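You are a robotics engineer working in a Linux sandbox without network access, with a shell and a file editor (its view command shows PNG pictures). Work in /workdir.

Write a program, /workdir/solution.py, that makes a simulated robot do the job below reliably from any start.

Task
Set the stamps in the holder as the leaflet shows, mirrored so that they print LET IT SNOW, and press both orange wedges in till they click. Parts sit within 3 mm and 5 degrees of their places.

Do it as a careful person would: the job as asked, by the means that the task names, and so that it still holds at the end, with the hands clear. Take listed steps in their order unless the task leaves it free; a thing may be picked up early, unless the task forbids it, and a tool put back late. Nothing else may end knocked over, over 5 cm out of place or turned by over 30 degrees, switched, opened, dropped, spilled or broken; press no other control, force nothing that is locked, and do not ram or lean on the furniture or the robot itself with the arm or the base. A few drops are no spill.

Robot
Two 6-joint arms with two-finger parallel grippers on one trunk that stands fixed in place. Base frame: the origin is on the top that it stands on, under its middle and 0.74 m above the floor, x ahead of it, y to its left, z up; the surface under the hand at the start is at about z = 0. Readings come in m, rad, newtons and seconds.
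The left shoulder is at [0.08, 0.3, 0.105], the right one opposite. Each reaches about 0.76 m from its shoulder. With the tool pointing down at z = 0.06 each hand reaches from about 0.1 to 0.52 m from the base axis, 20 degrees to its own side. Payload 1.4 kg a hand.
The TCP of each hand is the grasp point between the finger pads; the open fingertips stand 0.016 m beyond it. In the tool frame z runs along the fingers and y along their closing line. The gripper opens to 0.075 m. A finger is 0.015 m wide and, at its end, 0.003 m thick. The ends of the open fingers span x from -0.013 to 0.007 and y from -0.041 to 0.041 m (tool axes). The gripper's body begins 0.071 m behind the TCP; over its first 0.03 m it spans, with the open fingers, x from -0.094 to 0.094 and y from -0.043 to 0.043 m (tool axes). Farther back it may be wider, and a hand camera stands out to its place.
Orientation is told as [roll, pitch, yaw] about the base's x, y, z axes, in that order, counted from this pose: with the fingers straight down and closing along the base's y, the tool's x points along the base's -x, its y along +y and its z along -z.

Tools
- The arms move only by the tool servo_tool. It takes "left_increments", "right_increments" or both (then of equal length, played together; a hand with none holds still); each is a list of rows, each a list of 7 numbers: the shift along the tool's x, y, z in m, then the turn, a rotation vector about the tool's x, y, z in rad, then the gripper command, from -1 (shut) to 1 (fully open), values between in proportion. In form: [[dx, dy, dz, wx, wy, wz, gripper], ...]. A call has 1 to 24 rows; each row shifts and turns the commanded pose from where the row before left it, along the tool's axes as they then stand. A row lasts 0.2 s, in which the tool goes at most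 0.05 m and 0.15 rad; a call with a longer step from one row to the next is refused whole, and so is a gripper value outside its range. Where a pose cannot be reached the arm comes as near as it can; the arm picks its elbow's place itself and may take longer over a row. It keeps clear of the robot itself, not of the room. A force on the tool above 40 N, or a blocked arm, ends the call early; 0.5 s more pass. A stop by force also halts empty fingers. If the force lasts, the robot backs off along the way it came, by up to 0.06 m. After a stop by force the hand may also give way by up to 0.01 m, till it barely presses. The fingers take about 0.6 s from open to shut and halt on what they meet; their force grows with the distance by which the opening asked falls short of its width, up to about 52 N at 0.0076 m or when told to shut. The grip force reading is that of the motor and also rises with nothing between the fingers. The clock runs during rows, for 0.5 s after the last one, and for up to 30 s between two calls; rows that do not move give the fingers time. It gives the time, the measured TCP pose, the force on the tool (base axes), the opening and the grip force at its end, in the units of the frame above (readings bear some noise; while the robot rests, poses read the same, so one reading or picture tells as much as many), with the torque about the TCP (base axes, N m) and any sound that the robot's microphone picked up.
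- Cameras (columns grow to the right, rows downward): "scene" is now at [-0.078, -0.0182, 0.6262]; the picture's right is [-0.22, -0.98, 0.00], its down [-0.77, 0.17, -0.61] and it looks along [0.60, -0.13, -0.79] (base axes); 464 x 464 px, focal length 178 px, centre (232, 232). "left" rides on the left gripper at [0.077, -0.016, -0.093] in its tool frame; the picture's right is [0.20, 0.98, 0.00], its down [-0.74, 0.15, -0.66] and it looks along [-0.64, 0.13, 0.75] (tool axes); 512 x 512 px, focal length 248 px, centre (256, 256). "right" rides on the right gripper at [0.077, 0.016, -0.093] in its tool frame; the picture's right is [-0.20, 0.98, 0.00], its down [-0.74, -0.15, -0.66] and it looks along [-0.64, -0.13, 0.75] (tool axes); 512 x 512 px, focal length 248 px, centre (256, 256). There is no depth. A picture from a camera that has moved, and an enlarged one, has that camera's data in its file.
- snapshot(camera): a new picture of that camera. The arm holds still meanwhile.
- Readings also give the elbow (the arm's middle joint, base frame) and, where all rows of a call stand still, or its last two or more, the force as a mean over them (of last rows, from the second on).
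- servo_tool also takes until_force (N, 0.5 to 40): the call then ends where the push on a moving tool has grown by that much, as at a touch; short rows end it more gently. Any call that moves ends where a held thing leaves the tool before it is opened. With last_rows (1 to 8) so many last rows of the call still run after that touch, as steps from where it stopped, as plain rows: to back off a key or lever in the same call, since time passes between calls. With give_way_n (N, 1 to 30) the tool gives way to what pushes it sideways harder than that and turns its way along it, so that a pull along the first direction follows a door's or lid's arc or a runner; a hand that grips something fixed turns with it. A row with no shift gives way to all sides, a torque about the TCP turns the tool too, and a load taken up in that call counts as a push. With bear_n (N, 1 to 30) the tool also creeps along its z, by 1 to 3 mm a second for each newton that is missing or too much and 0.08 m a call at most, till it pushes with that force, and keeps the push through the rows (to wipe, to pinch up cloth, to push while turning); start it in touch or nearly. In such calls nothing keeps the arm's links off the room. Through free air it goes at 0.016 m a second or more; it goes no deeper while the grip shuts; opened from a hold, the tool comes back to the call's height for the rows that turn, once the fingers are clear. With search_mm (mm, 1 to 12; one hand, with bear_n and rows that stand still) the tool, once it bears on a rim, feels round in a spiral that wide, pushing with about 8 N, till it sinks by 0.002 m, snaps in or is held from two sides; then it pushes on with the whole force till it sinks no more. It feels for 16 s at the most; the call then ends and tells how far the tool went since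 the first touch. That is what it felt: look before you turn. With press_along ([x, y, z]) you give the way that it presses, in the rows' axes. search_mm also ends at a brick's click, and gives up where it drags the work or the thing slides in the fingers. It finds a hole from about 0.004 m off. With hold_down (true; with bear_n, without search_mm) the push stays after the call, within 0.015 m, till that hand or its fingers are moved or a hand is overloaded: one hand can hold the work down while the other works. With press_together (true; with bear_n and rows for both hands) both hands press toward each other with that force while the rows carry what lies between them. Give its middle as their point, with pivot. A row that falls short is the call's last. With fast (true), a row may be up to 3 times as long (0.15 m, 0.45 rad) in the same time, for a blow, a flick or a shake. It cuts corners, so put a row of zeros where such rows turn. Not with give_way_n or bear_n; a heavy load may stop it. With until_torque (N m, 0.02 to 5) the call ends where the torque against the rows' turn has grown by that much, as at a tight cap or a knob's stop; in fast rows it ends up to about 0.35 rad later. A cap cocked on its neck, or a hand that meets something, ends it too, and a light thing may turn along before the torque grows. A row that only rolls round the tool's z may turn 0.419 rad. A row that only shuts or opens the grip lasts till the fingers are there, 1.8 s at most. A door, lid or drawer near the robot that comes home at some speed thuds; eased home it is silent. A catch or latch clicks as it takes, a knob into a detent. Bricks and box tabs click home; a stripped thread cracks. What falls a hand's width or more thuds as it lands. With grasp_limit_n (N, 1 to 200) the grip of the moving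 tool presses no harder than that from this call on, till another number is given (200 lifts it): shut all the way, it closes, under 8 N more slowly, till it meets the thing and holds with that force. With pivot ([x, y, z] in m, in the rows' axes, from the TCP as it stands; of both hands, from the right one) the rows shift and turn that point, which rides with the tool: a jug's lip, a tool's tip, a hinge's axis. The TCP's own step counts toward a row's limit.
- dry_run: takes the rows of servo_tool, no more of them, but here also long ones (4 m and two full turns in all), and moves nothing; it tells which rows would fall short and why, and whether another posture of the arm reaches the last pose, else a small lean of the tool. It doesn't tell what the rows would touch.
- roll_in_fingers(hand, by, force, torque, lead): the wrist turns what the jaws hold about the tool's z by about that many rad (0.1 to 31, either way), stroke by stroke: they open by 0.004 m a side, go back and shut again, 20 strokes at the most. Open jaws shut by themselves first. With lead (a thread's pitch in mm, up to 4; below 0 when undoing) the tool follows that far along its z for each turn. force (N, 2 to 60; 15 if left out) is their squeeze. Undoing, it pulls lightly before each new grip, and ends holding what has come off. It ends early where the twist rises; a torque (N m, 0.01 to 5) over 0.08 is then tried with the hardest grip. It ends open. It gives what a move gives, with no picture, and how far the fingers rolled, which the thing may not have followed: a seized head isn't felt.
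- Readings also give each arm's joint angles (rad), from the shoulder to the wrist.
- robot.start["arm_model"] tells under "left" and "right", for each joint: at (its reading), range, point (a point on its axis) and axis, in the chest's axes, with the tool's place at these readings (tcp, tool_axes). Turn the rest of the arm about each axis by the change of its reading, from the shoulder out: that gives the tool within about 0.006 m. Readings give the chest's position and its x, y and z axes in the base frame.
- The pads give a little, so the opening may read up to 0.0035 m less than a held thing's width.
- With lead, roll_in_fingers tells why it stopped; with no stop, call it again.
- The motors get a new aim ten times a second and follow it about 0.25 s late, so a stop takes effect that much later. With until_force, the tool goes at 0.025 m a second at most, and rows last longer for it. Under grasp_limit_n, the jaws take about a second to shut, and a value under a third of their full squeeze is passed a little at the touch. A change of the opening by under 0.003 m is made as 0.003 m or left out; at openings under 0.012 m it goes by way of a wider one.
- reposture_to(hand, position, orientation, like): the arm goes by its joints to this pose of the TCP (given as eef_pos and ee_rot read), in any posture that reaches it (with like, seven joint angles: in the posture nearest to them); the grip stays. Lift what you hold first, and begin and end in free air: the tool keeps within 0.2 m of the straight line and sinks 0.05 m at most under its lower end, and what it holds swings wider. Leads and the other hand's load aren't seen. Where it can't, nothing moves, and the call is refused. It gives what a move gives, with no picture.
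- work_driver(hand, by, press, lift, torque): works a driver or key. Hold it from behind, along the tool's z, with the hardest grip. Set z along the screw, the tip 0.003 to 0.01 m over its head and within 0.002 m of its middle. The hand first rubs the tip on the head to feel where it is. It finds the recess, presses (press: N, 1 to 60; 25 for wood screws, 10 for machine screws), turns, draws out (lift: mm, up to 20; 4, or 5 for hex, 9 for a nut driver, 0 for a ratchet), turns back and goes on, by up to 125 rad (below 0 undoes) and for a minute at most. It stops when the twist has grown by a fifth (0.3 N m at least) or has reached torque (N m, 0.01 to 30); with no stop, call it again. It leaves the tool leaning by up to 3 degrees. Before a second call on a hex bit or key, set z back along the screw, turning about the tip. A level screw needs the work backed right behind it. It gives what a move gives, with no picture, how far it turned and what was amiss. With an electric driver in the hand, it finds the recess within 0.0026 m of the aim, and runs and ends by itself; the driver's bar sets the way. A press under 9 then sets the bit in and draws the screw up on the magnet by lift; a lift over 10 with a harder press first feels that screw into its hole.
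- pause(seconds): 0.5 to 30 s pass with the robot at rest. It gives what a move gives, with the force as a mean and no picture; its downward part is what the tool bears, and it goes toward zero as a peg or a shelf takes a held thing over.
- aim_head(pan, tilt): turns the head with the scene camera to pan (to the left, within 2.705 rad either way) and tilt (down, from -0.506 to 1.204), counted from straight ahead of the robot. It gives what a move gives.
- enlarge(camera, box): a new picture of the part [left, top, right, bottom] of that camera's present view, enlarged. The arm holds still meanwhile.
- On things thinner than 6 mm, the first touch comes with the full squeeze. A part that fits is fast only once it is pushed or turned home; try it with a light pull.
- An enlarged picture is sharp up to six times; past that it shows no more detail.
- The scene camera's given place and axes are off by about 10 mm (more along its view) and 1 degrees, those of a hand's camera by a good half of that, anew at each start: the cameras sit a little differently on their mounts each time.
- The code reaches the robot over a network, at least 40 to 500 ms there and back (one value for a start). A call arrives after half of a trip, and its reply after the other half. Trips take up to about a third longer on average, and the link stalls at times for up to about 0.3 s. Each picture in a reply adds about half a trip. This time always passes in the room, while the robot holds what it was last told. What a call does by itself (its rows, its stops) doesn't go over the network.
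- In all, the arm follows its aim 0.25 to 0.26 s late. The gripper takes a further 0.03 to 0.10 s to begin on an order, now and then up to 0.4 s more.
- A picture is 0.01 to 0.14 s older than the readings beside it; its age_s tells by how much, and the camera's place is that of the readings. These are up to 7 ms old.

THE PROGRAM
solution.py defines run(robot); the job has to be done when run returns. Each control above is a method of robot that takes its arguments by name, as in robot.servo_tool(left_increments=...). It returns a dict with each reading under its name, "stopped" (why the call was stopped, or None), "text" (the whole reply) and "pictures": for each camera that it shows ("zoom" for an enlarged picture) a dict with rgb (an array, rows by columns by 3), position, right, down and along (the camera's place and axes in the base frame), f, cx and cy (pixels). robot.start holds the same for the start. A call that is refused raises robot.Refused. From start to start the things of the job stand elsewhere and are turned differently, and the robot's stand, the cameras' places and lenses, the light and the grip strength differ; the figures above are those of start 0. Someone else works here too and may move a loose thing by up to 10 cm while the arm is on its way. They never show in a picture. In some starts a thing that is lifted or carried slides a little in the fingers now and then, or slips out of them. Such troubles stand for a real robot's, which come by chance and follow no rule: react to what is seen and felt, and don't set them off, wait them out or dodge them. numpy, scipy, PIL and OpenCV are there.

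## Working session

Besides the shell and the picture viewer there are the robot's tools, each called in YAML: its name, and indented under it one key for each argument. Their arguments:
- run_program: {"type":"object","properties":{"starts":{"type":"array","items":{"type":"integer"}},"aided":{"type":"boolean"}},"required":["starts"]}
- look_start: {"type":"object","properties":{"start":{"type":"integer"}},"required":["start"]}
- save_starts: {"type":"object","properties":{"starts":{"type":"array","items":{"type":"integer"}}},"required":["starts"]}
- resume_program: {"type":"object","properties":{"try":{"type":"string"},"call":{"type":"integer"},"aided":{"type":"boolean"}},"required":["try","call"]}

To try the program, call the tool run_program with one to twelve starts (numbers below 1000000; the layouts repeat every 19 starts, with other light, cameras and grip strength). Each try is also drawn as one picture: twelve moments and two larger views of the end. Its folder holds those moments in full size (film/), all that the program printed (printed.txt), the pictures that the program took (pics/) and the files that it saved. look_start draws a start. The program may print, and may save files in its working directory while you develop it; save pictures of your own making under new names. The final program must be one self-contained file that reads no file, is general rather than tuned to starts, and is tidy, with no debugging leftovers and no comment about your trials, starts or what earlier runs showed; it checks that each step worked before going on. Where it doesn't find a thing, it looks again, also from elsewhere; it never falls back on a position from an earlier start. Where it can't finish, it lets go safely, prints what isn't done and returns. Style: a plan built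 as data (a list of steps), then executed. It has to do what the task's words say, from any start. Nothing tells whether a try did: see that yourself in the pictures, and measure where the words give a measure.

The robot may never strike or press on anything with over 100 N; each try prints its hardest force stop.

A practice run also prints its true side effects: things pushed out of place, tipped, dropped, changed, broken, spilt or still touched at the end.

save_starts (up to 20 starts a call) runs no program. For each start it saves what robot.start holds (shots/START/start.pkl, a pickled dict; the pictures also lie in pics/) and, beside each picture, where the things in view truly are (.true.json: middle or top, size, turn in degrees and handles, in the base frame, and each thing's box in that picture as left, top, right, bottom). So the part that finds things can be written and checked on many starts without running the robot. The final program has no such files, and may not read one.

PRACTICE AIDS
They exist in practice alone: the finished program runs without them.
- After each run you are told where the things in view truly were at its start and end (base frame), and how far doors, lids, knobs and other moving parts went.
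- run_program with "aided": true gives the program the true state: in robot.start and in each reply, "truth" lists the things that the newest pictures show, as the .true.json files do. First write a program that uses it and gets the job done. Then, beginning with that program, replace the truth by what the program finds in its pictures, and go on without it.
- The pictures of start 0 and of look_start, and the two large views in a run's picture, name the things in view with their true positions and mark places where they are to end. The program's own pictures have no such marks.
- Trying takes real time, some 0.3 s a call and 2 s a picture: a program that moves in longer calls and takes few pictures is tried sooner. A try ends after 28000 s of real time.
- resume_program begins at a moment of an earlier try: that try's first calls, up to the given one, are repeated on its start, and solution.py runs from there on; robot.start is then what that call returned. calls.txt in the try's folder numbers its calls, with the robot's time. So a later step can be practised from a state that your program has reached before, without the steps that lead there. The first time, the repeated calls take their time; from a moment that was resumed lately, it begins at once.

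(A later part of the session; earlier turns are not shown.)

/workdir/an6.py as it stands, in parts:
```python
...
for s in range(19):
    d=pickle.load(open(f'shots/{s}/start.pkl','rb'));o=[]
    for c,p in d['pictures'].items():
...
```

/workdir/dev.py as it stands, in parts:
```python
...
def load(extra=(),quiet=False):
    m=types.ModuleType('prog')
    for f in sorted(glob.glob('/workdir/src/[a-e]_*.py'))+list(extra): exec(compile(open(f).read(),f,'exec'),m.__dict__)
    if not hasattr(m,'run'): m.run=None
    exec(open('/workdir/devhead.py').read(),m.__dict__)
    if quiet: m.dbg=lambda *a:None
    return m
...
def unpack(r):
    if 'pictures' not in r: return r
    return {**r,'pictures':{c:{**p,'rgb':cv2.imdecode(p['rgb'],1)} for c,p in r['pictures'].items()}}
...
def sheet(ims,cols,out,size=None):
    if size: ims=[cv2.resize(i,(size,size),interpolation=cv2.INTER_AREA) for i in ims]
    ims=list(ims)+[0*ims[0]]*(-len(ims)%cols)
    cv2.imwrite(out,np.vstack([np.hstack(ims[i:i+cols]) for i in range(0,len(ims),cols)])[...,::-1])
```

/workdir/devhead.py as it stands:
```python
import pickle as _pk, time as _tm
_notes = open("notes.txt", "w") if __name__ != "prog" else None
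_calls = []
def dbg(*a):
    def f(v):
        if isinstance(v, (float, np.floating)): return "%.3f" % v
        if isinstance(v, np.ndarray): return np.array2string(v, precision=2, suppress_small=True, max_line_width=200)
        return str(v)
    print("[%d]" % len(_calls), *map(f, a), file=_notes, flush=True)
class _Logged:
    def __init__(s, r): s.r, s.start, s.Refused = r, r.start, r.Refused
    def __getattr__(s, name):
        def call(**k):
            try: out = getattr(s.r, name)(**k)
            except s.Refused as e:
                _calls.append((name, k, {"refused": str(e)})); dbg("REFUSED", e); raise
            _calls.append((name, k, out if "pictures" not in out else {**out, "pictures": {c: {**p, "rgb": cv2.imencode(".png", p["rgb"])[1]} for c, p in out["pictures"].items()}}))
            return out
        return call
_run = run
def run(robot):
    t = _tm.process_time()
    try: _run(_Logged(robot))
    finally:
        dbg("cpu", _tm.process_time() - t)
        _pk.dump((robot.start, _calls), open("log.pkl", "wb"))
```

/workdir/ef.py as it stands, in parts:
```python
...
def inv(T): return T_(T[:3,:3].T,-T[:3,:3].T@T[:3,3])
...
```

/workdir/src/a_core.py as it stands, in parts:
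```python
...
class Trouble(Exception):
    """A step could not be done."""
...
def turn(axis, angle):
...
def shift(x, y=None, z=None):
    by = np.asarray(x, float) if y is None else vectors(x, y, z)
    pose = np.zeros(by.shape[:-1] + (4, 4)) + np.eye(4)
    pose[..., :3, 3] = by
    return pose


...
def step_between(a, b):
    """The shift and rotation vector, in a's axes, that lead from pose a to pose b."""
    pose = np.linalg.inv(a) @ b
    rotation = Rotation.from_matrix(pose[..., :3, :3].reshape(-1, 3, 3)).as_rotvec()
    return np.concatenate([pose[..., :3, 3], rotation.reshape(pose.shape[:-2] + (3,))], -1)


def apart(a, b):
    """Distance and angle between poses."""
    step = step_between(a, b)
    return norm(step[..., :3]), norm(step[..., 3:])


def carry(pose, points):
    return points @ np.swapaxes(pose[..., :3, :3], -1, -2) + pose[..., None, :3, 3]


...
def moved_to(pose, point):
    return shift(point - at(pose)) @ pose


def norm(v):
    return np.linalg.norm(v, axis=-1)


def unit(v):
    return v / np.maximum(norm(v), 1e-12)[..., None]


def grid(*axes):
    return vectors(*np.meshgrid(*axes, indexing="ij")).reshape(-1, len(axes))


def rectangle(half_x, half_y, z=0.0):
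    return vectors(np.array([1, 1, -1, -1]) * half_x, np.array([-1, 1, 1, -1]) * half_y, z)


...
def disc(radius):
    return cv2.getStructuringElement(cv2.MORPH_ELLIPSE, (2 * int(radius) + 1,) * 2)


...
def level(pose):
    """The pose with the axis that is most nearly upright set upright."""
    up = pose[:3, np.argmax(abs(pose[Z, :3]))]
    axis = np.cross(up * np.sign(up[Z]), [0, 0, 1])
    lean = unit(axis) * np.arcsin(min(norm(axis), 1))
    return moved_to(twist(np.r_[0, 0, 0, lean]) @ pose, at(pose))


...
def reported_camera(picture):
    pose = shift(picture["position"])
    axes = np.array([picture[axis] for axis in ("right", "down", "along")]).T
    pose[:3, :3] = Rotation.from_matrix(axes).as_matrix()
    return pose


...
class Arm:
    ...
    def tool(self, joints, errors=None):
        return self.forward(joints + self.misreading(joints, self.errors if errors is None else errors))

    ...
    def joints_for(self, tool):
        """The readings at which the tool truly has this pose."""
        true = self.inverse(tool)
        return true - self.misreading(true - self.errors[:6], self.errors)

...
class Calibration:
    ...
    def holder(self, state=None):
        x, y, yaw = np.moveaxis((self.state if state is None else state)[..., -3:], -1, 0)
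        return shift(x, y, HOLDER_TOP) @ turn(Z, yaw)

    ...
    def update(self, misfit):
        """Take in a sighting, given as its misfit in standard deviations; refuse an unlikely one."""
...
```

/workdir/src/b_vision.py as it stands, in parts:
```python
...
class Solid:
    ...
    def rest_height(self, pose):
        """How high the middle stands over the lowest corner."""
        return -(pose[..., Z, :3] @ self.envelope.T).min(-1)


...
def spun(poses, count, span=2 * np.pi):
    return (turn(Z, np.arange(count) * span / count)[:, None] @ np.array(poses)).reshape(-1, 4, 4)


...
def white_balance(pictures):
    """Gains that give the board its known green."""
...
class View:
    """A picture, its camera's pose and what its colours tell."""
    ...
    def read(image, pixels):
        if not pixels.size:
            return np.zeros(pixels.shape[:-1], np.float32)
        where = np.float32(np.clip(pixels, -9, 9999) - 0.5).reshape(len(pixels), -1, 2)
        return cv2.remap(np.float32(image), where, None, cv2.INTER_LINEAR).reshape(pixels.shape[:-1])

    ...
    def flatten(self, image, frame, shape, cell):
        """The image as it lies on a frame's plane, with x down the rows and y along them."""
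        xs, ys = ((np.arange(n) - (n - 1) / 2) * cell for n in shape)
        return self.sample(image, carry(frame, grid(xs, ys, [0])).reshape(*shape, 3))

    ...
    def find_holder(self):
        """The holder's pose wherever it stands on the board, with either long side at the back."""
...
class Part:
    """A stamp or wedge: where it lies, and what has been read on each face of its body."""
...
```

View /workdir/pics/a.png

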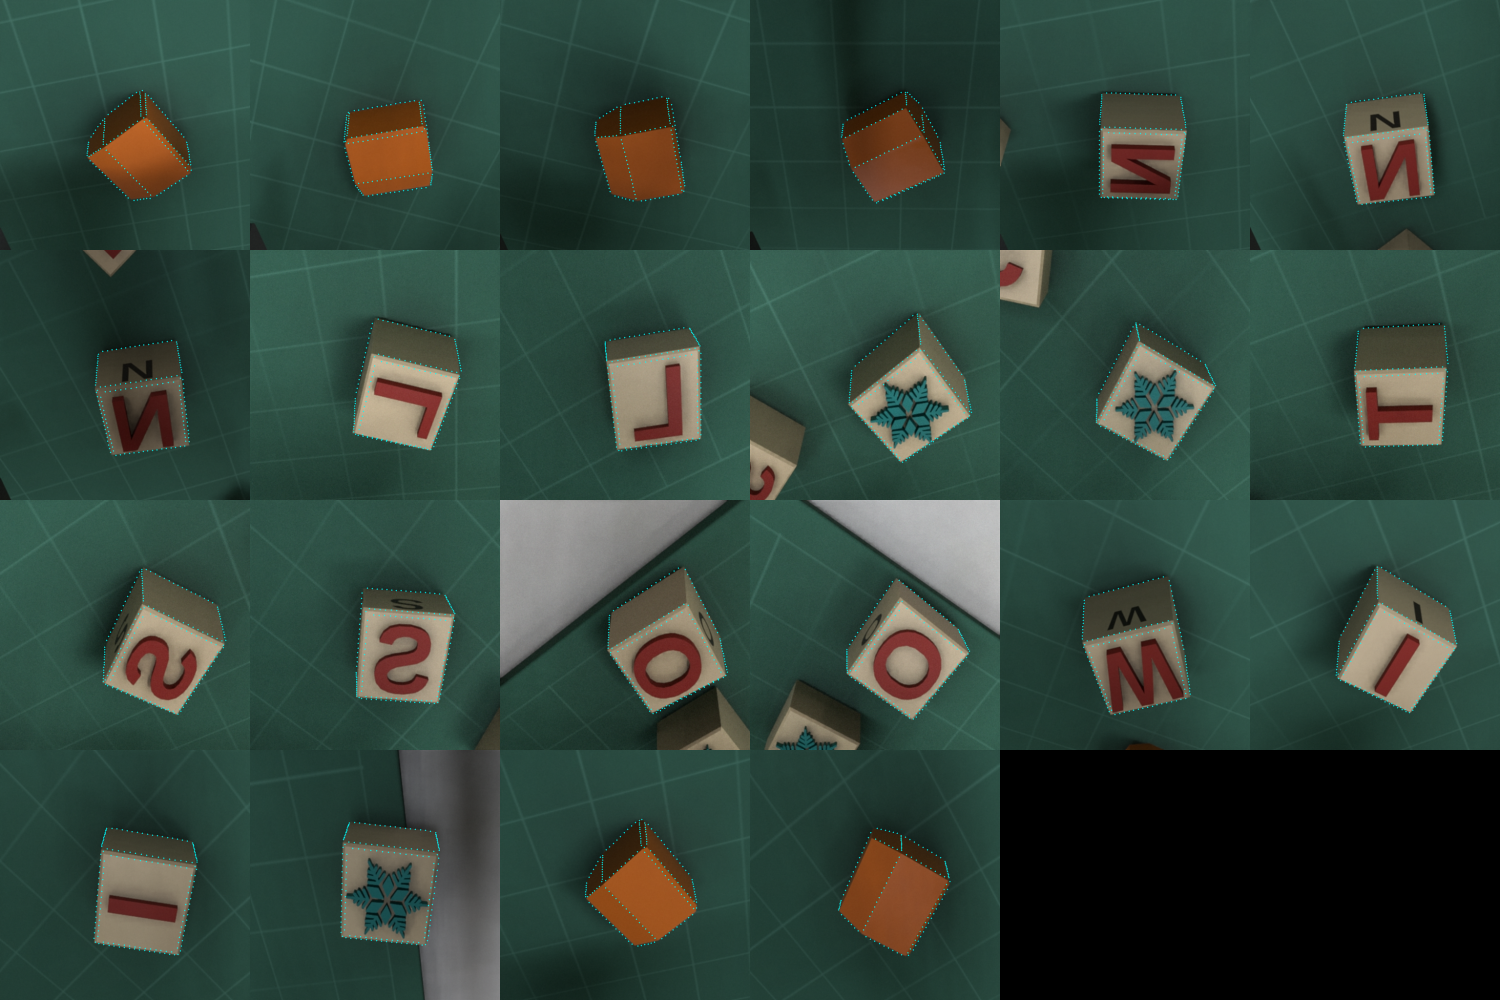

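```bash
cd /workdir/src && cat > c_plan.py <<'E'
# ---------------------------------------------------------------------------- what stands where

class Terrain:
    """A map of how high things stand on the table."""

    CELL, CORNER, SHAPE = 2 * MM, np.array([-0.45, -1.0]), (680, 1000)
    FRAME = shift(*(CORNER + CELL * (np.array(SHAPE) - 1) / 2), 0)

    def __init__(self, heights=0.0):
        self.heights = np.zeros(self.SHAPE, np.float32) + np.float32(heights)

    def add(self, points, height=None):
        """Stand a block on the outline of these points."""
        cells = (points[:, :2] - self.CORNER) / self.CELL
        outline = cv2.convexHull(np.int32(cells[:, ::-1] * 16))
        inside = cv2.fillConvexPoly(np.zeros(self.SHAPE, np.uint8), outline, 1, shift=4) > 0
        self.heights[inside] = np.maximum(self.heights[inside], points[:, Z].max() if height is None else height)

    def widened(self, by, floor=0.0):
        return Terrain(np.maximum(cv2.dilate(self.heights, disc(round(by / self.CELL))), floor))

    def under(self, points):
        cells = np.clip(np.rint((points[..., :2] - self.CORNER) / self.CELL), 0, np.array(self.SHAPE) - 1).astype(int)
        return self.heights[cells[..., 0], cells[..., 1]]

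    def clearance(self, poses, points):
        points = carry(poses, points)
        return (points[..., Z] - self.under(points)).min(-1)


class Table:
    """All that is known of the things on the table."""

    def __init__(self, arms):
        self.arms = arms
        self.ground, self.fixed = Terrain(), Terrain(SHIRT_TOP)
        self.board = self.holder = None
        self.parts, self.leads, self.dead_ends, self.bans = [], [], [], []

    def lay_out(self, view):
        """Map the board, the leaflet that leans behind it, the shirt and the robot's feet."""
        def patch(mask, height):
            plan = np.uint8(view.flatten(mask, shift(0, 0, height) @ Terrain.FRAME, Terrain.SHAPE, Terrain.CELL) > 0.5)
            plan = cv2.morphologyEx(cv2.morphologyEx(plan, cv2.MORPH_OPEN, disc(3)), cv2.MORPH_CLOSE, disc(8))
            outlines = cv2.findContours(plan, cv2.RETR_EXTERNAL, cv2.CHAIN_APPROX_SIMPLE)[0]
            return [outline[:, 0, ::-1] * Terrain.CELL + Terrain.CORNER for outline in outlines
                    if cv2.contourArea(outline) * Terrain.CELL ** 2 > 0.003]

        greens = [outline for outline in patch(view.green, BOARD_TOP)
                  if norm(outline - at(self.holder)[:2]).min() < 0.3]
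        if not greens:
            raise Trouble("the board is not in sight")
        self.board = cv2.boxPoints(cv2.minAreaRect(np.float32(np.vstack(greens))))
        self.ground = Terrain()
        self.ground.add(self.board, BOARD_TOP)
        xs = Terrain.CORNER[X] + Terrain.CELL * np.arange(Terrain.SHAPE[0])
        leaflet = np.minimum((xs - self.board[:, X].max() - 8 * MM) * LEAFLET_SLOPE, LEAFLET_TOP)
        self.fixed = Terrain(np.maximum(self.ground.heights, leaflet[:, None]))
        shirt = patch(view.teal, 0)
        for height in np.arange(0.01, SHIRT_TOP + MM, 0.02):
            covered = view.flatten(view.teal, shift(0, 0, height - 0.01) @ Terrain.FRAME, Terrain.SHAPE, Terrain.CELL)
            for outline in shirt:
                heap = Terrain()
                heap.add(outline, height + 0.01)
                self.fixed.heights = np.maximum(self.fixed.heights, heap.heights * (cv2.blur(covered, (9, 9)) > 0.3))
        self.fixed.add(0.052 * ROUND, 0.03)
        self.fixed.add(0.03 * ROUND, 0.7)
        for arm in self.arms:
            self.fixed.add(arm.base + rectangle(0.036, 0.1)[:, :2], 0.012)
            self.fixed.add(arm.base + 0.042 * ROUND, 0.15)

    def terrain(self, arm=None, without=None):
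        """The obstacles for an arm while the other one is at home."""
        terrain = Terrain(self.fixed.heights)
        if self.holder is not None:
            terrain.add(carry(self.holder, rectangle(*HOLDER_HALF)))
        for part in self.parts:
            if part is not without:
                terrain.add(carry(part.pose, part.solid.envelope))
        for lead in self.leads:
            terrain.add(lead + STAMP_SOLID.corners * 1.4)
        for other in self.arms:
            if arm is not None and other is not arm:
                terrain.add(other.base + 0.08 * ROUND, 0.6)
        return terrain

    def support(self, point):
        """The height of the table, board or holder under a point."""
        on_holder = (abs(carry(np.linalg.inv(self.holder), point[None])[0, :2]) < HOLDER_HALF).all()
        return HOLDER_TOP if on_holder else float(self.ground.under(point))

    def region(self):
        """The least and the greatest x and y at which a part may lie."""
        low, high = self.board.min(0), self.board.max(0)
        return np.array([-0.06, low[Y] - 0.2]), high + [6 * MM, 0.2]

    def loose(self):
        return [part for part in self.parts if part.seat is None]

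    def free_spots(self, part):
        """Places on the board where a part can be put down and gripped again."""
        terrain = self.terrain(without=part).widened(34 * MM)
        low, high = self.board.min(0) + 30 * MM, self.board.max(0) - 30 * MM
        spots = grid(np.arange(low[X], high[X], 0.035), np.arange(low[Y], high[Y], 0.035), [BOARD_TOP])
        return spots[abs(terrain.under(spots) - BOARD_TOP) < MM]


# ---------------------------------------------------------------------------- grips and routes

OPENING, HOVER, SKYLINE = 34 * MM, 40 * MM, 0.04
GRIP = DOWN @ shift(3 * MM, 0, -16 * MM)
CLOSING_AXES = np.array([turn(Z, a * DEG) for a in (90, -90, 0, 180)] + [turn(X, a * DEG) for a in (90, -90)])
GRASPS = (CLOSING_AXES[:, None] @ turn(Y, np.arange(72) * 5 * DEG) @ GRIP).reshape(-1, 4, 4)
ON_THE_FACE = np.repeat([0, 0, 0, 0, 1, 1], 72)
YAWS, TILTS = np.arange(12) * 30 * DEG, np.arange(-60, 51, 5) * DEG
APPROACHES = (turn(Z, YAWS)[:, None] @ turn(Y, TILTS) @ GRIP).reshape(-1, 4, 4)
RESTS = spun(FACES, len(YAWS))


def nearest_grasp(tools):
    """The index in GRASPS for tool poses in the part's frame."""
    return (tools[..., :3, :3].reshape(*tools.shape[:-2], 9) @ GRASPS[:, :3, :3].reshape(-1, 9).T).argmax(-1)


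# For each way of resting on a free spot: the approaches that meet two faces squarely, and their grasps.
REST_APPROACHES = np.array([[(yaw + side) % len(YAWS) * len(TILTS) + tilt
                             for side in range(0, len(YAWS), 3) for tilt in range(len(TILTS))]
                            for yaw in range(len(YAWS)) for _ in FACES])
REST_GRASPS = nearest_grasp(np.linalg.inv(RESTS)[:, None] @ APPROACHES[REST_APPROACHES])


def hovering(tool, height=HOVER):
    """The tool drawn back upward, square to its closing line."""
    closing = tool[..., :3, Y]
    return shift(height * unit([0, 0, 1] - closing * closing[..., Z:])) @ tool


class Reach:
    """Tells how well an arm can take up poses among the things on the table."""

    def __init__(self, table, arm, without=None, opening=OPENING):
        self.arm = arm
        self.bans = [tool for banned, tool in table.bans if banned is arm]
        self.tips, self.bulk = arm.shape(opening)
        self.terrain = table.terrain(arm, without)
        self.roomy = self.terrain.widened(6 * MM)

    def cost(self, tools, hover=HOVER):
        """From 0 for an easy pose up to infinity for one that cannot be had."""
        shape, tools = tools.shape[:-2], tools.reshape(-1, 4, 4)
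        slack = np.minimum(*(self.arm.slack(self.arm.joints_for(t)) for t in (tools, hovering(tools, hover))))
        possible = (slack > 0.03) & (tools[:, Z, Z] < -0.6) & (abs(tools[:, Z, Y]) < 0.55)
        costs, tools = np.full(len(tools), np.inf), tools[possible]
        tips, bulk = self.terrain.clearance(tools, self.tips), self.roomy.clearance(tools, self.bulk)
        costs[possible] = (np.where((tips > 0) & (bulk > 3 * MM), 0, np.inf) + 0.6 * (1 - tools[:, Z, Z] ** 2)
                           + 1.2 * (self.roomy.clearance(tools, self.tips) < 0) + np.clip(1 - bulk / (14 * MM), 0, 1)
                           + 6 * np.maximum(0.15 - slack[possible], 0))
        for ban in self.bans if len(tools) else ():
            distance, angle = apart(ban, tools)
            costs[possible] += 2.0 * ((distance < 20 * MM) & (angle < 20 * DEG))
        return costs.reshape(shape)


class Route:
    """The cheapest chain of grips that gets a part to its seat, by way of free spots where needed."""

    def __init__(self, table, part, seat):
        self.part = part
        self.goals = table.holder @ seat @ HALF_TURNS[:1 + (part.name in REVERSIBLE)]
        self.reach = {arm: Reach(table, arm, part) for arm in table.arms}
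        self.spots = table.free_spots(part)
        self.awkward = ON_THE_FACE * (0.3 if part.name == WEDGE else 2.0)
        lowest = part.solid.rest_height(FACES).min()
        tools = shift(self.spots + [0, 0, lowest])[:, None] @ APPROACHES
        detour = 0.5 * (norm(self.spots - at(part.pose)) + norm(self.spots - at(self.goals[0])))
        picks, self.puts, self.put_tilts, self.holding = {}, {}, {}, {}
        for arm, reach in self.reach.items():
            picks[arm] = reach.cost(tools)
            askew = abs(TILTS[:, None] - TILTS) / (10 * DEG)
            options = picks[arm].reshape(-1, len(YAWS), 1, len(TILTS)) + np.where(askew < 1.6, 0.5 * askew ** 2, np.inf)
            self.puts[arm] = options.min(-1).reshape(picks[arm].shape) + detour[:, None]
            self.put_tilts[arm] = options.argmin(-1).reshape(picks[arm].shape)
            self.holding[arm] = self.setting_costs(arm, GRASPS).min(0)
        upside_down = np.where(RESTS[:, Z, Z] < -0.5, 2, 0)
        for _ in range(4):
            self.resting = 1 + upside_down + np.minimum.reduce(
                [(picks[arm][:, REST_APPROACHES] + (self.holding[arm] + self.awkward)[REST_GRASPS]).min(-1)
                 for arm in picks])
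            for arm in picks:
                np.minimum.at(self.holding[arm], REST_GRASPS, self.putting_costs(arm).min(0, initial=np.inf))

    def setting_costs(self, arm, grasps):
        """The cost of setting the part straight into its seat with each grasp, either way round."""
        tools = self.goals[:, None] @ grasps
        fitting = (abs(grasps[:, X, Y]) > 0.95) & (grasps[:, Z, Z] < -np.cos(28 * DEG))
        costs = np.full(tools.shape[:2], np.inf)
        costs[:, fitting] = self.reach[arm].cost(tools[:, fitting], 30 * MM) + 3 * (1 - grasps[fitting, Z, Z] ** 2)
        return costs

    def putting_costs(self, arm):
        return self.puts[arm][:, REST_APPROACHES] + self.resting[:, :, None]

    def first_grip(self):
        """The cost, arm and tool pose of the best grip on the part as it lies."""
        tools = self.part.pose @ GRASPS
        options = []
        for arm, reach in self.reach.items():
            costs = reach.cost(tools) + self.holding[arm] + self.awkward
            options.append((costs.min(), arm, tools[costs.argmin()]))
        return min(options, key=lambda option: option[0])

    def goal(self, arm, grasp):
        """The part's pose in its seat if it is best set there with this grasp, else None."""
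        costs = self.setting_costs(arm, grasp[None])[:, 0]
        if costs.min() < self.stopover(arm, grasp)[0] + 1:
            return self.goals[costs.argmin()]
        return None

    def stopover(self, arm, grasp):
        """The cost of the best free spot for the part in this grasp, the spot and the tool's turn there."""
        costs = np.where(REST_GRASPS == nearest_grasp(grasp), self.putting_costs(arm), np.inf)
        if not np.isfinite(costs).any():
            return np.inf, None, None
        spot, rest, link = np.unravel_index(costs.argmin(), costs.shape)
        approach = REST_APPROACHES[rest, link]
        approach += self.put_tilts[arm][spot, approach] - approach % len(TILTS)
        return costs.min(), self.spots[spot], APPROACHES[approach]


def lookouts(table, arm, point, distances, margin, rolls=(0,)):
    """Joint readings from which the hand camera sees a point well, and the camera's poses there."""
    yaw, tilt, roll, distance = grid(np.arange(24) * 15 * DEG, np.arange(-40, 21, 10) * DEG, rolls, distances).T
    aim = carry(arm.eye(), distance[:, None] * unit(np.array([0, -0.33, 1])))
    tools = shift(point) @ turn(Z, yaw) @ turn(Y, tilt) @ turn(X, roll) @ DOWN @ shift(-aim)
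    joints = arm.joints_for(tools)
    possible = arm.slack(joints) > 0.08
    joints, tools = joints[possible], tools[possible]
    skyline = table.terrain(arm).widened(margin, SKYLINE)
    clear = skyline.clearance(tools, np.vstack(arm.shape(OPENING))) > margin
    sights = point + np.linspace(0.15, 1, 25)[:, None, None] * (at(tools @ arm.eye()) - point)
    clear &= (sights[..., Z] > table.fixed.widened(14 * MM).under(sights)).all(0)
    return joints[clear], tools[clear] @ arm.eye()


def path_over(terrain, arm, points, start, end, margin):
    """Joint waypoints from start to end, with the shoulder raised so that the points clear the terrain."""
    line = np.linspace(start, end, int(abs(end - start).max() / 0.06) + 3)
    raised = np.outer(np.arange(30) * -0.03, [0, 1, 0, 0, 0, 0])
    clearance = terrain.clearance(arm.tool(line[:, None] + raised), points)
    need = (clearance >= np.minimum(margin, clearance.max(1, keepdims=True))).argmax(1)
    need = np.maximum.reduce([need, np.r_[need[1:], 0], np.r_[0, need[:-1]]])
    need = np.minimum(np.maximum.accumulate(need), np.maximum.accumulate(need[::-1])[::-1])
    return np.vstack([line + raised[need], end])


E
cd /workdir && cat > t2.py <<'E'
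from dev import *
import time,json
m=load();globals().update({k:v for k,v in m.__dict__.items() if k[0]!='_'})
m.dbg=lambda *a:None
def truth(s):
    th={}
    for f in glob.glob(f'shots/{s}/pics/*.true.json'):
        for t in json.load(open(f))['things']: th[(t['name'],tuple(t['centre']))]=t
    return list(th.values())
rng=np.random.default_rng(int(sys.argv[2]) if len(sys.argv)>2 else 0)
ims=[]
for s in eval(sys.argv[1]):
    st=pickle.load(open(f'shots/{s}/start.pkl','rb'));arms=[Arm(h,st) for h in('right','left')]
    p=st['pictures']['scene'];v=View(p,reported_camera(p),white_balance([p]));tb=Table(arms)
    H=v.find_holder();th=truth(s)
    hy=[t for t in th if 'shirt' in t['name']][0]['centre']
    tb.holder=shift(hy[0]+.022,hy[1]-.499,HOLDER_TOP)
    print(s,'holder',None if H is None else step_between(tb.holder,H)*1e3)
    tb.lay_out(v)
    c=at(tb.holder)[:2]+[.04,0];found=tb.board.copy()
    for t in th:
        if 'size' in t and max(t['size'])<.03:
            w='wedge' in t['name'];R=turn(Z,(t['yaw']+90)*DEG)
            if t['tilt']==90: R=R@FACES[1 if w else rng.integers(1,5)]
            elif t['tilt']: R=turn(Y,-t['tilt']*DEG)@R
            P=Part(WEDGE_SOLID if w else STAMP_SOLID,shift(np.array(t['centre'])-[0,0,.001*(t['tilt']<90)])@R)
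            P.name=WEDGE if w else '*' if 'snow' in t['name'] else t['name'][7].upper();tb.parts.append(P)
    ims.append(cv2.cvtColor(np.uint8(np.clip(tb.terrain().heights[560:160:-1,900:100:-1],0,.15)**.5*650),cv2.COLOR_GRAY2RGB)[::2,::2])
    out=[];t0=time.time()
    for r,row in enumerate(ROWS):
        for i,name in enumerate([*row,WEDGE]):
            c=[P for P in tb.loose() if P.name==name]
            if not c: out.append(name+'?');continue
            P=min(c,key=lambda P:norm(at(P.pose)-at(tb.holder)))
            seat=shift(SLOT_X[r],-SLOT_HALF[1]+.012+.024*i-(.003 if i==6 else 0),-SLOT_DEPTH+.012);txt=name[0]+':'
            for k in range(6):
                R=Route(tb,P,seat);cost,arm,tool=R.first_grip()
                if not np.isfinite(cost): txt+='FAIL%s'%at(P.pose).round(3);break
                g=np.linalg.inv(P.pose)@tool;tl=lambda T:round(np.arcsin(T[Z,X])/DEG)
                txt+='%s%+d'%(arm.side[0],tl(tool)) if tl(tool) else arm.side[0]
                if k==0:c0=cost
                goal=R.goal(arm,g)
                if goal is not None: txt+='>%s(%.1f)'%(tl(goal@g) or '',c0);break
                _,spot,ap=R.stopover(arm,g);pose=level(ap@np.linalg.inv(g));P.put(moved_to(pose,spot+[0,0,P.solid.rest_height(pose)]));txt+='>%s,'%(tl(ap) or '')
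            P.put(tb.holder@seat);P.seat=seat;out.append(txt)
    print('   ',*out,'%.0fs'%(time.time()-t0),flush=True)
sheet(ims,4,'pics/a.png')
E
python3 t2.py "[0,4,11]"
```

```text
0 holder [ -4.03   3.99  11.19   2.35 -24.24   8.29]
    L:l>,r>(1.2) E? T:r+10>10(0.1) *:r+10>10(1.9) I:r+5>5(1.2) T:r>,r+5>5(2.4) w:r>,r+40>-45,r+5>5(4.6) *:r-10>-10(0.3) S:r>(1.2) N:r>(1.2) O:r>(1.2) W:r>(1.6) *:l-5>-5(1.3) w:r-40>40,r+5>5(3.7) 10s
4 holder [ -4.5    5.17  -3.31  15.12 -10.34   9.72]
    L:r>(0.0) E:r-5>-5(1.2) T:r-5>-5(1.3) *:r+5>5(1.2) I:r+5>5(2.4) T:r-10>-10(1.7) w:r+35>-45,r+5>5(3.6) *:r>(0.0) S:l-5>-5,l+40>-45,r>(6.5) N:r-10>-10(1.5) O:r>,r-45>40,r>(4.2) W:r>(1.2) *:r-10>-10(1.9) w:r>,r+40>-45,r+5>5(4.4) 10s
11 holder [-11.04  11.39   9.28  10.22  -2.06  27.65]
    L:l>(0.0) E:l-14>10,r+5>5(2.4) T:l-20>-20,l-5>-5(2.5) *:l-5>-5(1.2) I:l-5>-5(1.2) T:r+5>5,l-5>-5(2.5) w:l>,l+35>-45,l-5>-5(4.6) *:l>,l>(1.2) S:l>,l>(2.4) N:r>(1.2) O:r>(1.2) W:r-10>-10(1.6) *:r+30>30,l>(3.0) w:l-15>-15,l+35>-45,l-5>-5(4.7) 17s
```

```bash
cd /workdir && python3 - <<'E'
p='src/c_plan.py';s=open(p).read()
s=s.replace("self.roomy = self.terrain.widened(6 * MM)","self.snug, self.roomy = self.terrain.widened(4 * MM), self.terrain.widened(6 * MM)")
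s=s.replace("1.2 * (self.roomy.clearance(tools, self.tips) < 0)","1.2 * (self.snug.clearance(tools, self.tips) < 0)")
open(p,'w').write(s)
E
(python3 t2.py "range(0,10)" > /tmp/o1 2>&1 &  python3 t2.py "range(10,19)" > /tmp/o2 2>&1; wait); cat /tmp/o1 /tmp/o2
```

```text
0 holder [ -4.03   3.99  11.19   2.35 -24.24   8.29]
    L:l>,r>(1.2) E? T:r+10>10(0.1) *:r+10>10(0.7) I:r+5>5(0.0) T:r>,r+5>5(1.2) w:r>,r+40>-45,r+5>5(4.6) *:r-10>-10(0.3) S:r>(0.0) N:r>(0.0) O:r>(0.0) W:r>(0.4) *:r-5>-5(0.2) w:r-40>40,r+5>5(3.7) 13s
1 holder [ 17.38  -0.47  -6.98  17.17 -28.99  -0.76]
    L:r>(0.0) E? T:r-10>-10(0.4) *:r+10>10(0.1) I:r>,r+40>-45,r+5>5(3.2) T:r>(0.0) w:l-40>40,r+5>5(3.6) *:r>(0.0) S:r-5>-5(0.6) N:r>(0.0) O:r>(0.0) W:r-5>-5(0.9) *:r-5>-5(0.5) w:r-40>40,r+5>5(3.7) 12s
2 holder [  0.89   6.92 -14.79  21.64  -6.26   7.56]
    L:l>,r>(1.2) E:r+10>10(0.7) T:r+5>5(0.0) *:r>(0.1) I:r+5>5(0.0) T:r-5>-5(0.8) w:r-40>40,r+5>5(3.8) *:l+35>-45,r>(2.2) S:l>,r>(1.2) N:r>(0.0) O:r-5>-5(0.1) W:r>(0.0) *? w:r-25>-25,l-45>40,r+5>5(3.9) 12s
3 holder [  3.07  -9.08  11.25   1.72 -23.23 -14.08]
    L:r-10>-10(0.1) E:r>,r+5>5(1.1) T:l-10>-10,r+5>5(1.2) *:r+5>5(0.0) I:r+5>5(0.0) T:r>(0.0) w:r+35>-45,l-5>-5(4.2) *:r-10>-10(0.3) S:l>,r>(1.2) N:r>(0.0) O:r>(0.0) W:r+5>5(0.3) *:l>,r>(1.2) w:r-40>40,l-5>-5(3.7) 14s
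4 holder [ -4.5    5.17  -3.31  15.12 -10.34   9.72]
    L:r>(0.0) E:r>(1.1) T:r-5>-5(0.1) *:r+5>5(0.0) I:r+5>5(1.2) T:r-15>-15,r+5>5(1.3) w:r+35>-45,r+5>5(3.6) *:r>(0.0) S:l-5>-5,l+40>-45,r>(5.3) N:r-10>-10(1.2) O:r>,r+40>-45,r>(3.0) W:r>(0.0) *:r>,r>(1.2) w:r>,r+40>-45,r+5>5(4.4) 14s
5 holder [-11.92   0.93   5.6    6.1  -20.72   8.44]
    L:r-5>-5(0.0) E? T:r-10>-10,r>(1.1) *:r+5>5(0.0) I:r+5>5(0.0) T:r+5>5(0.0) w:r+5>5,r+40>-45,r+5>5(4.6) *:r-5>-5(0.1) S:l>,r>(1.2) N:r>(0.0) O:l>,r>(1.2) W:r>,r>(1.1) *:r+5>5(0.1) w:r>,r+35>-45,r+5>5(4.6) 13s
6 holder [ 11.66  -5.4   25.22 -10.99 -37.6   10.75]
    L:r-5>-5(0.0) E:r+5>5(0.0) T:r>,r+5>5(1.1) *:r+5>5(0.0) I:r>,r+5>5(1.1) T:r>(0.1) w:r>,l-45>40,r+5>5(4.4) *:r>,r-45>40,r>(3.0) S:r>(0.0) N:r-5>-5(0.1) O:r>(0.0) W:r>(0.0) *:r>(0.0) w:r>,r-45>35,r+5>5(4.5) 14s
7 holder [ -0.38   8.48  14.57   4.62 -18.63  -5.05]
    L:r+5>5(0.0) E:r+5>5(0.0) T:r+5>5(0.0) *:r+5>5(0.0) I:r+30>-45,r+5>5(3.0) T:r>,r+5>5(1.2) w:r>,l-45>40,r+5>5(4.5) *:r>(0.0) S:r+5>5(0.2) N:r>(0.0) O:r>(0.0) W:r>(0.0) *:r>(0.0) w:r>,r+40>-45,r+5>5(4.6) 13s
8 holder [-3.75 -2.87  6.61 -6.22 -2.23  4.07]
    L:r-5>-5(0.0) E:r+5>5(0.0) T:r+5>5(0.0) *:r+5>5(0.0) I:r+5>5(0.0) T:r>(0.0) w:r>,r+40>-45,r+5>5(4.5) *:r>(0.0) S:l>,r>(1.2) N:r>(0.0) O:r>(0.0) W:r>(0.0) *:r>(0.0) w:r>,r+40>-45,r+5>5(4.6) 12s
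9 holder [ -5.01   4.91  12.22  15.18 -16.47   1.68]
    L:r-10>-10(0.3) E:r-5>-5(1.1) T:r-5>-5,r+5>5(1.1) *:r+5>5(0.0) I:r+5>5(0.0) T:r+5>5(0.0) w:r-10>-10,l-45>40,r+5>5(4.6) *:r+10>10(0.3) S:l>,r>(1.2) N:r>(0.0) O:r>(0.0) W:r>,r>(1.1) *? w:r>,r-45>35,r+5>5(3.4) 13s
10 holder [ -5.15   2.08   9.78   9.03 -27.97  -4.88]
    L:l>,r>(1.1) E:r>(0.0) T:l>,r+5>5(1.2) *:r+5>5(0.0) I:r-7>5(0.1) T:r>(0.0) w:l+5>5,l+40>-45,l-5>-5(4.5) *:l>,r>(1.2) S:l>,r>(1.2) N:r>(0.0) O:r>(0.0) W:r>,r>(1.2) *:l>,r>(1.2) w:r>,r-45>40,r+5>5(4.6) 18s
11 holder [-11.04  11.39   9.28  10.22  -2.06  27.65]
    L:l>(0.0) E:l-14>10,r+5>5(1.2) T:l-20>-20,r+5>5(1.3) *:l>(1.2) I:r-5>-5(0.1) T:r>,r-5>-5(1.3) w:l>,l+35>-45,l-5>-5(4.6) *:l>,l>(1.2) S:l>,r>(1.2) N:r>(0.0) O:r>(0.0) W:r>,r>(1.2) *:r+30>30,r-5>-5(1.9) w:l-15>-15,l+35>-45,l-5>-5(4.7) 21s
12 holder [  5.01   4.05  18.38  -0.94 -42.66   6.04]
    L:l>,r>(1.2) E:r+10>10(0.7) T:r>,r+5>5(1.1) *:r+5>5(0.0) I? T:r>,r>(1.2) w:r-40>40,r+5>5(3.7) *:r>(0.0) S:l>,r>(1.2) N:r>(0.0) O:r>,r-45>40,r>(3.1) W:r>(0.0) *:l>(1.1) w:r-40>40,r+5>5(4.4) 16s
13 holder [  5.57   0.73  17.09   5.38 -32.22   6.62]
    L:r>(0.0) E:r+5>5(0.0) T:r-5>-5(1.1) *:r+5>5(0.0) I:r+5>5(0.0) T:r+5>5(0.0) w:r>,r+40>-45,r+5>5(4.6) *:r>(0.0) S:r-10>-10(1.2) N? O:r>(0.0) W:r>(1.1) *:r+13>(0.1) w:r>,l-45>35,r+5>5(4.5) 15s
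14 holder [ -3.13   0.5   16.23   5.06 -21.94   8.04]
    L:r>,r>(1.1) E? T:r>(0.0) *:r+5>5(0.0) I? T:r>(0.0) w:r>,r+35>-45,r+5>5(4.5) *:r>,r>(1.2) S:l>,r>(1.2) N:r>(0.0) O:r>(0.1) W:r>(0.0) *:r-5>-5(0.1) w:r>,l-45>35,r+5>5(4.4) 14s
15 holder [-14.73 -13.12   8.76  -9.6   -9.23  -8.28]
    L:r-5>-5(0.0) E:FAIL[ 0.12 -0.25  0.01] T:l>,r+5>5(1.2) *:r+5>5(0.0) I:r+5>5(0.0) T:r+5>5(0.0) w:r-15>-15,r+40>-45,r+5>5(4.7) *:r-5>-5(0.1) S:l>,r>(1.2) N:r>(0.0) O:r>(0.0) W:r>,r>(1.1) *:r>(0.0) w:r-25>-25,r+35>-45,r+5>5(4.8) 12s
16 holder [ 3.39 -1.74 -8.97 17.91 -5.23  1.68]
    L:l>,r>(1.2) E:r+5>5(0.0) T:r-25>-25,r+5>5(1.4) *:r-2>10(0.2) I? T:r>(0.0) w:r-25>-25,r-45>40,r+5>5(4.9) *:r>(0.0) S:l>,r>(1.2) N:r>(0.0) O:r>(0.0) W:r>,r>(1.1) *:l+35>-45,r>(2.7) w:r-40>40,r+5>5(3.8) 11s
17 holder [-14.17   4.33   8.23  17.57  -7.17   6.42]
    L:l>,r>(1.2) E:r+5>5(0.0) T:r-5>-5(0.1) *:r+10>10(0.8) I? T:r>,r>(1.2) w:r>,l-45>40,r+5>5(4.6) *:r+5>5(0.1) S:l>,r>(1.2) N:r>(0.0) O:r>(0.0) W:r-5>-5(0.4) *:l+30>-45,r>(2.7) w:l+35>-45,l-5>-5(3.5) 11s
18 holder [ -1.59   2.72  15.75  -0.37 -34.75  -3.78]
    L:r-10>-10(0.1) E:r+5>5(0.0) T:l>,r+5>5(1.1) *:r+5>5(0.0) I:r>,r+5>5(1.2) T:r>,r>(1.2) w:r+35>-45,l-5>-5(3.6) *:l>,r>(1.2) S:l>,r>(1.2) N:r>(0.0) O:l>(1.2) W:r>(0.0) *:r+35>-45,r>(2.1) w:r>,r-45>35,r+5>5(4.6) 15s
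```

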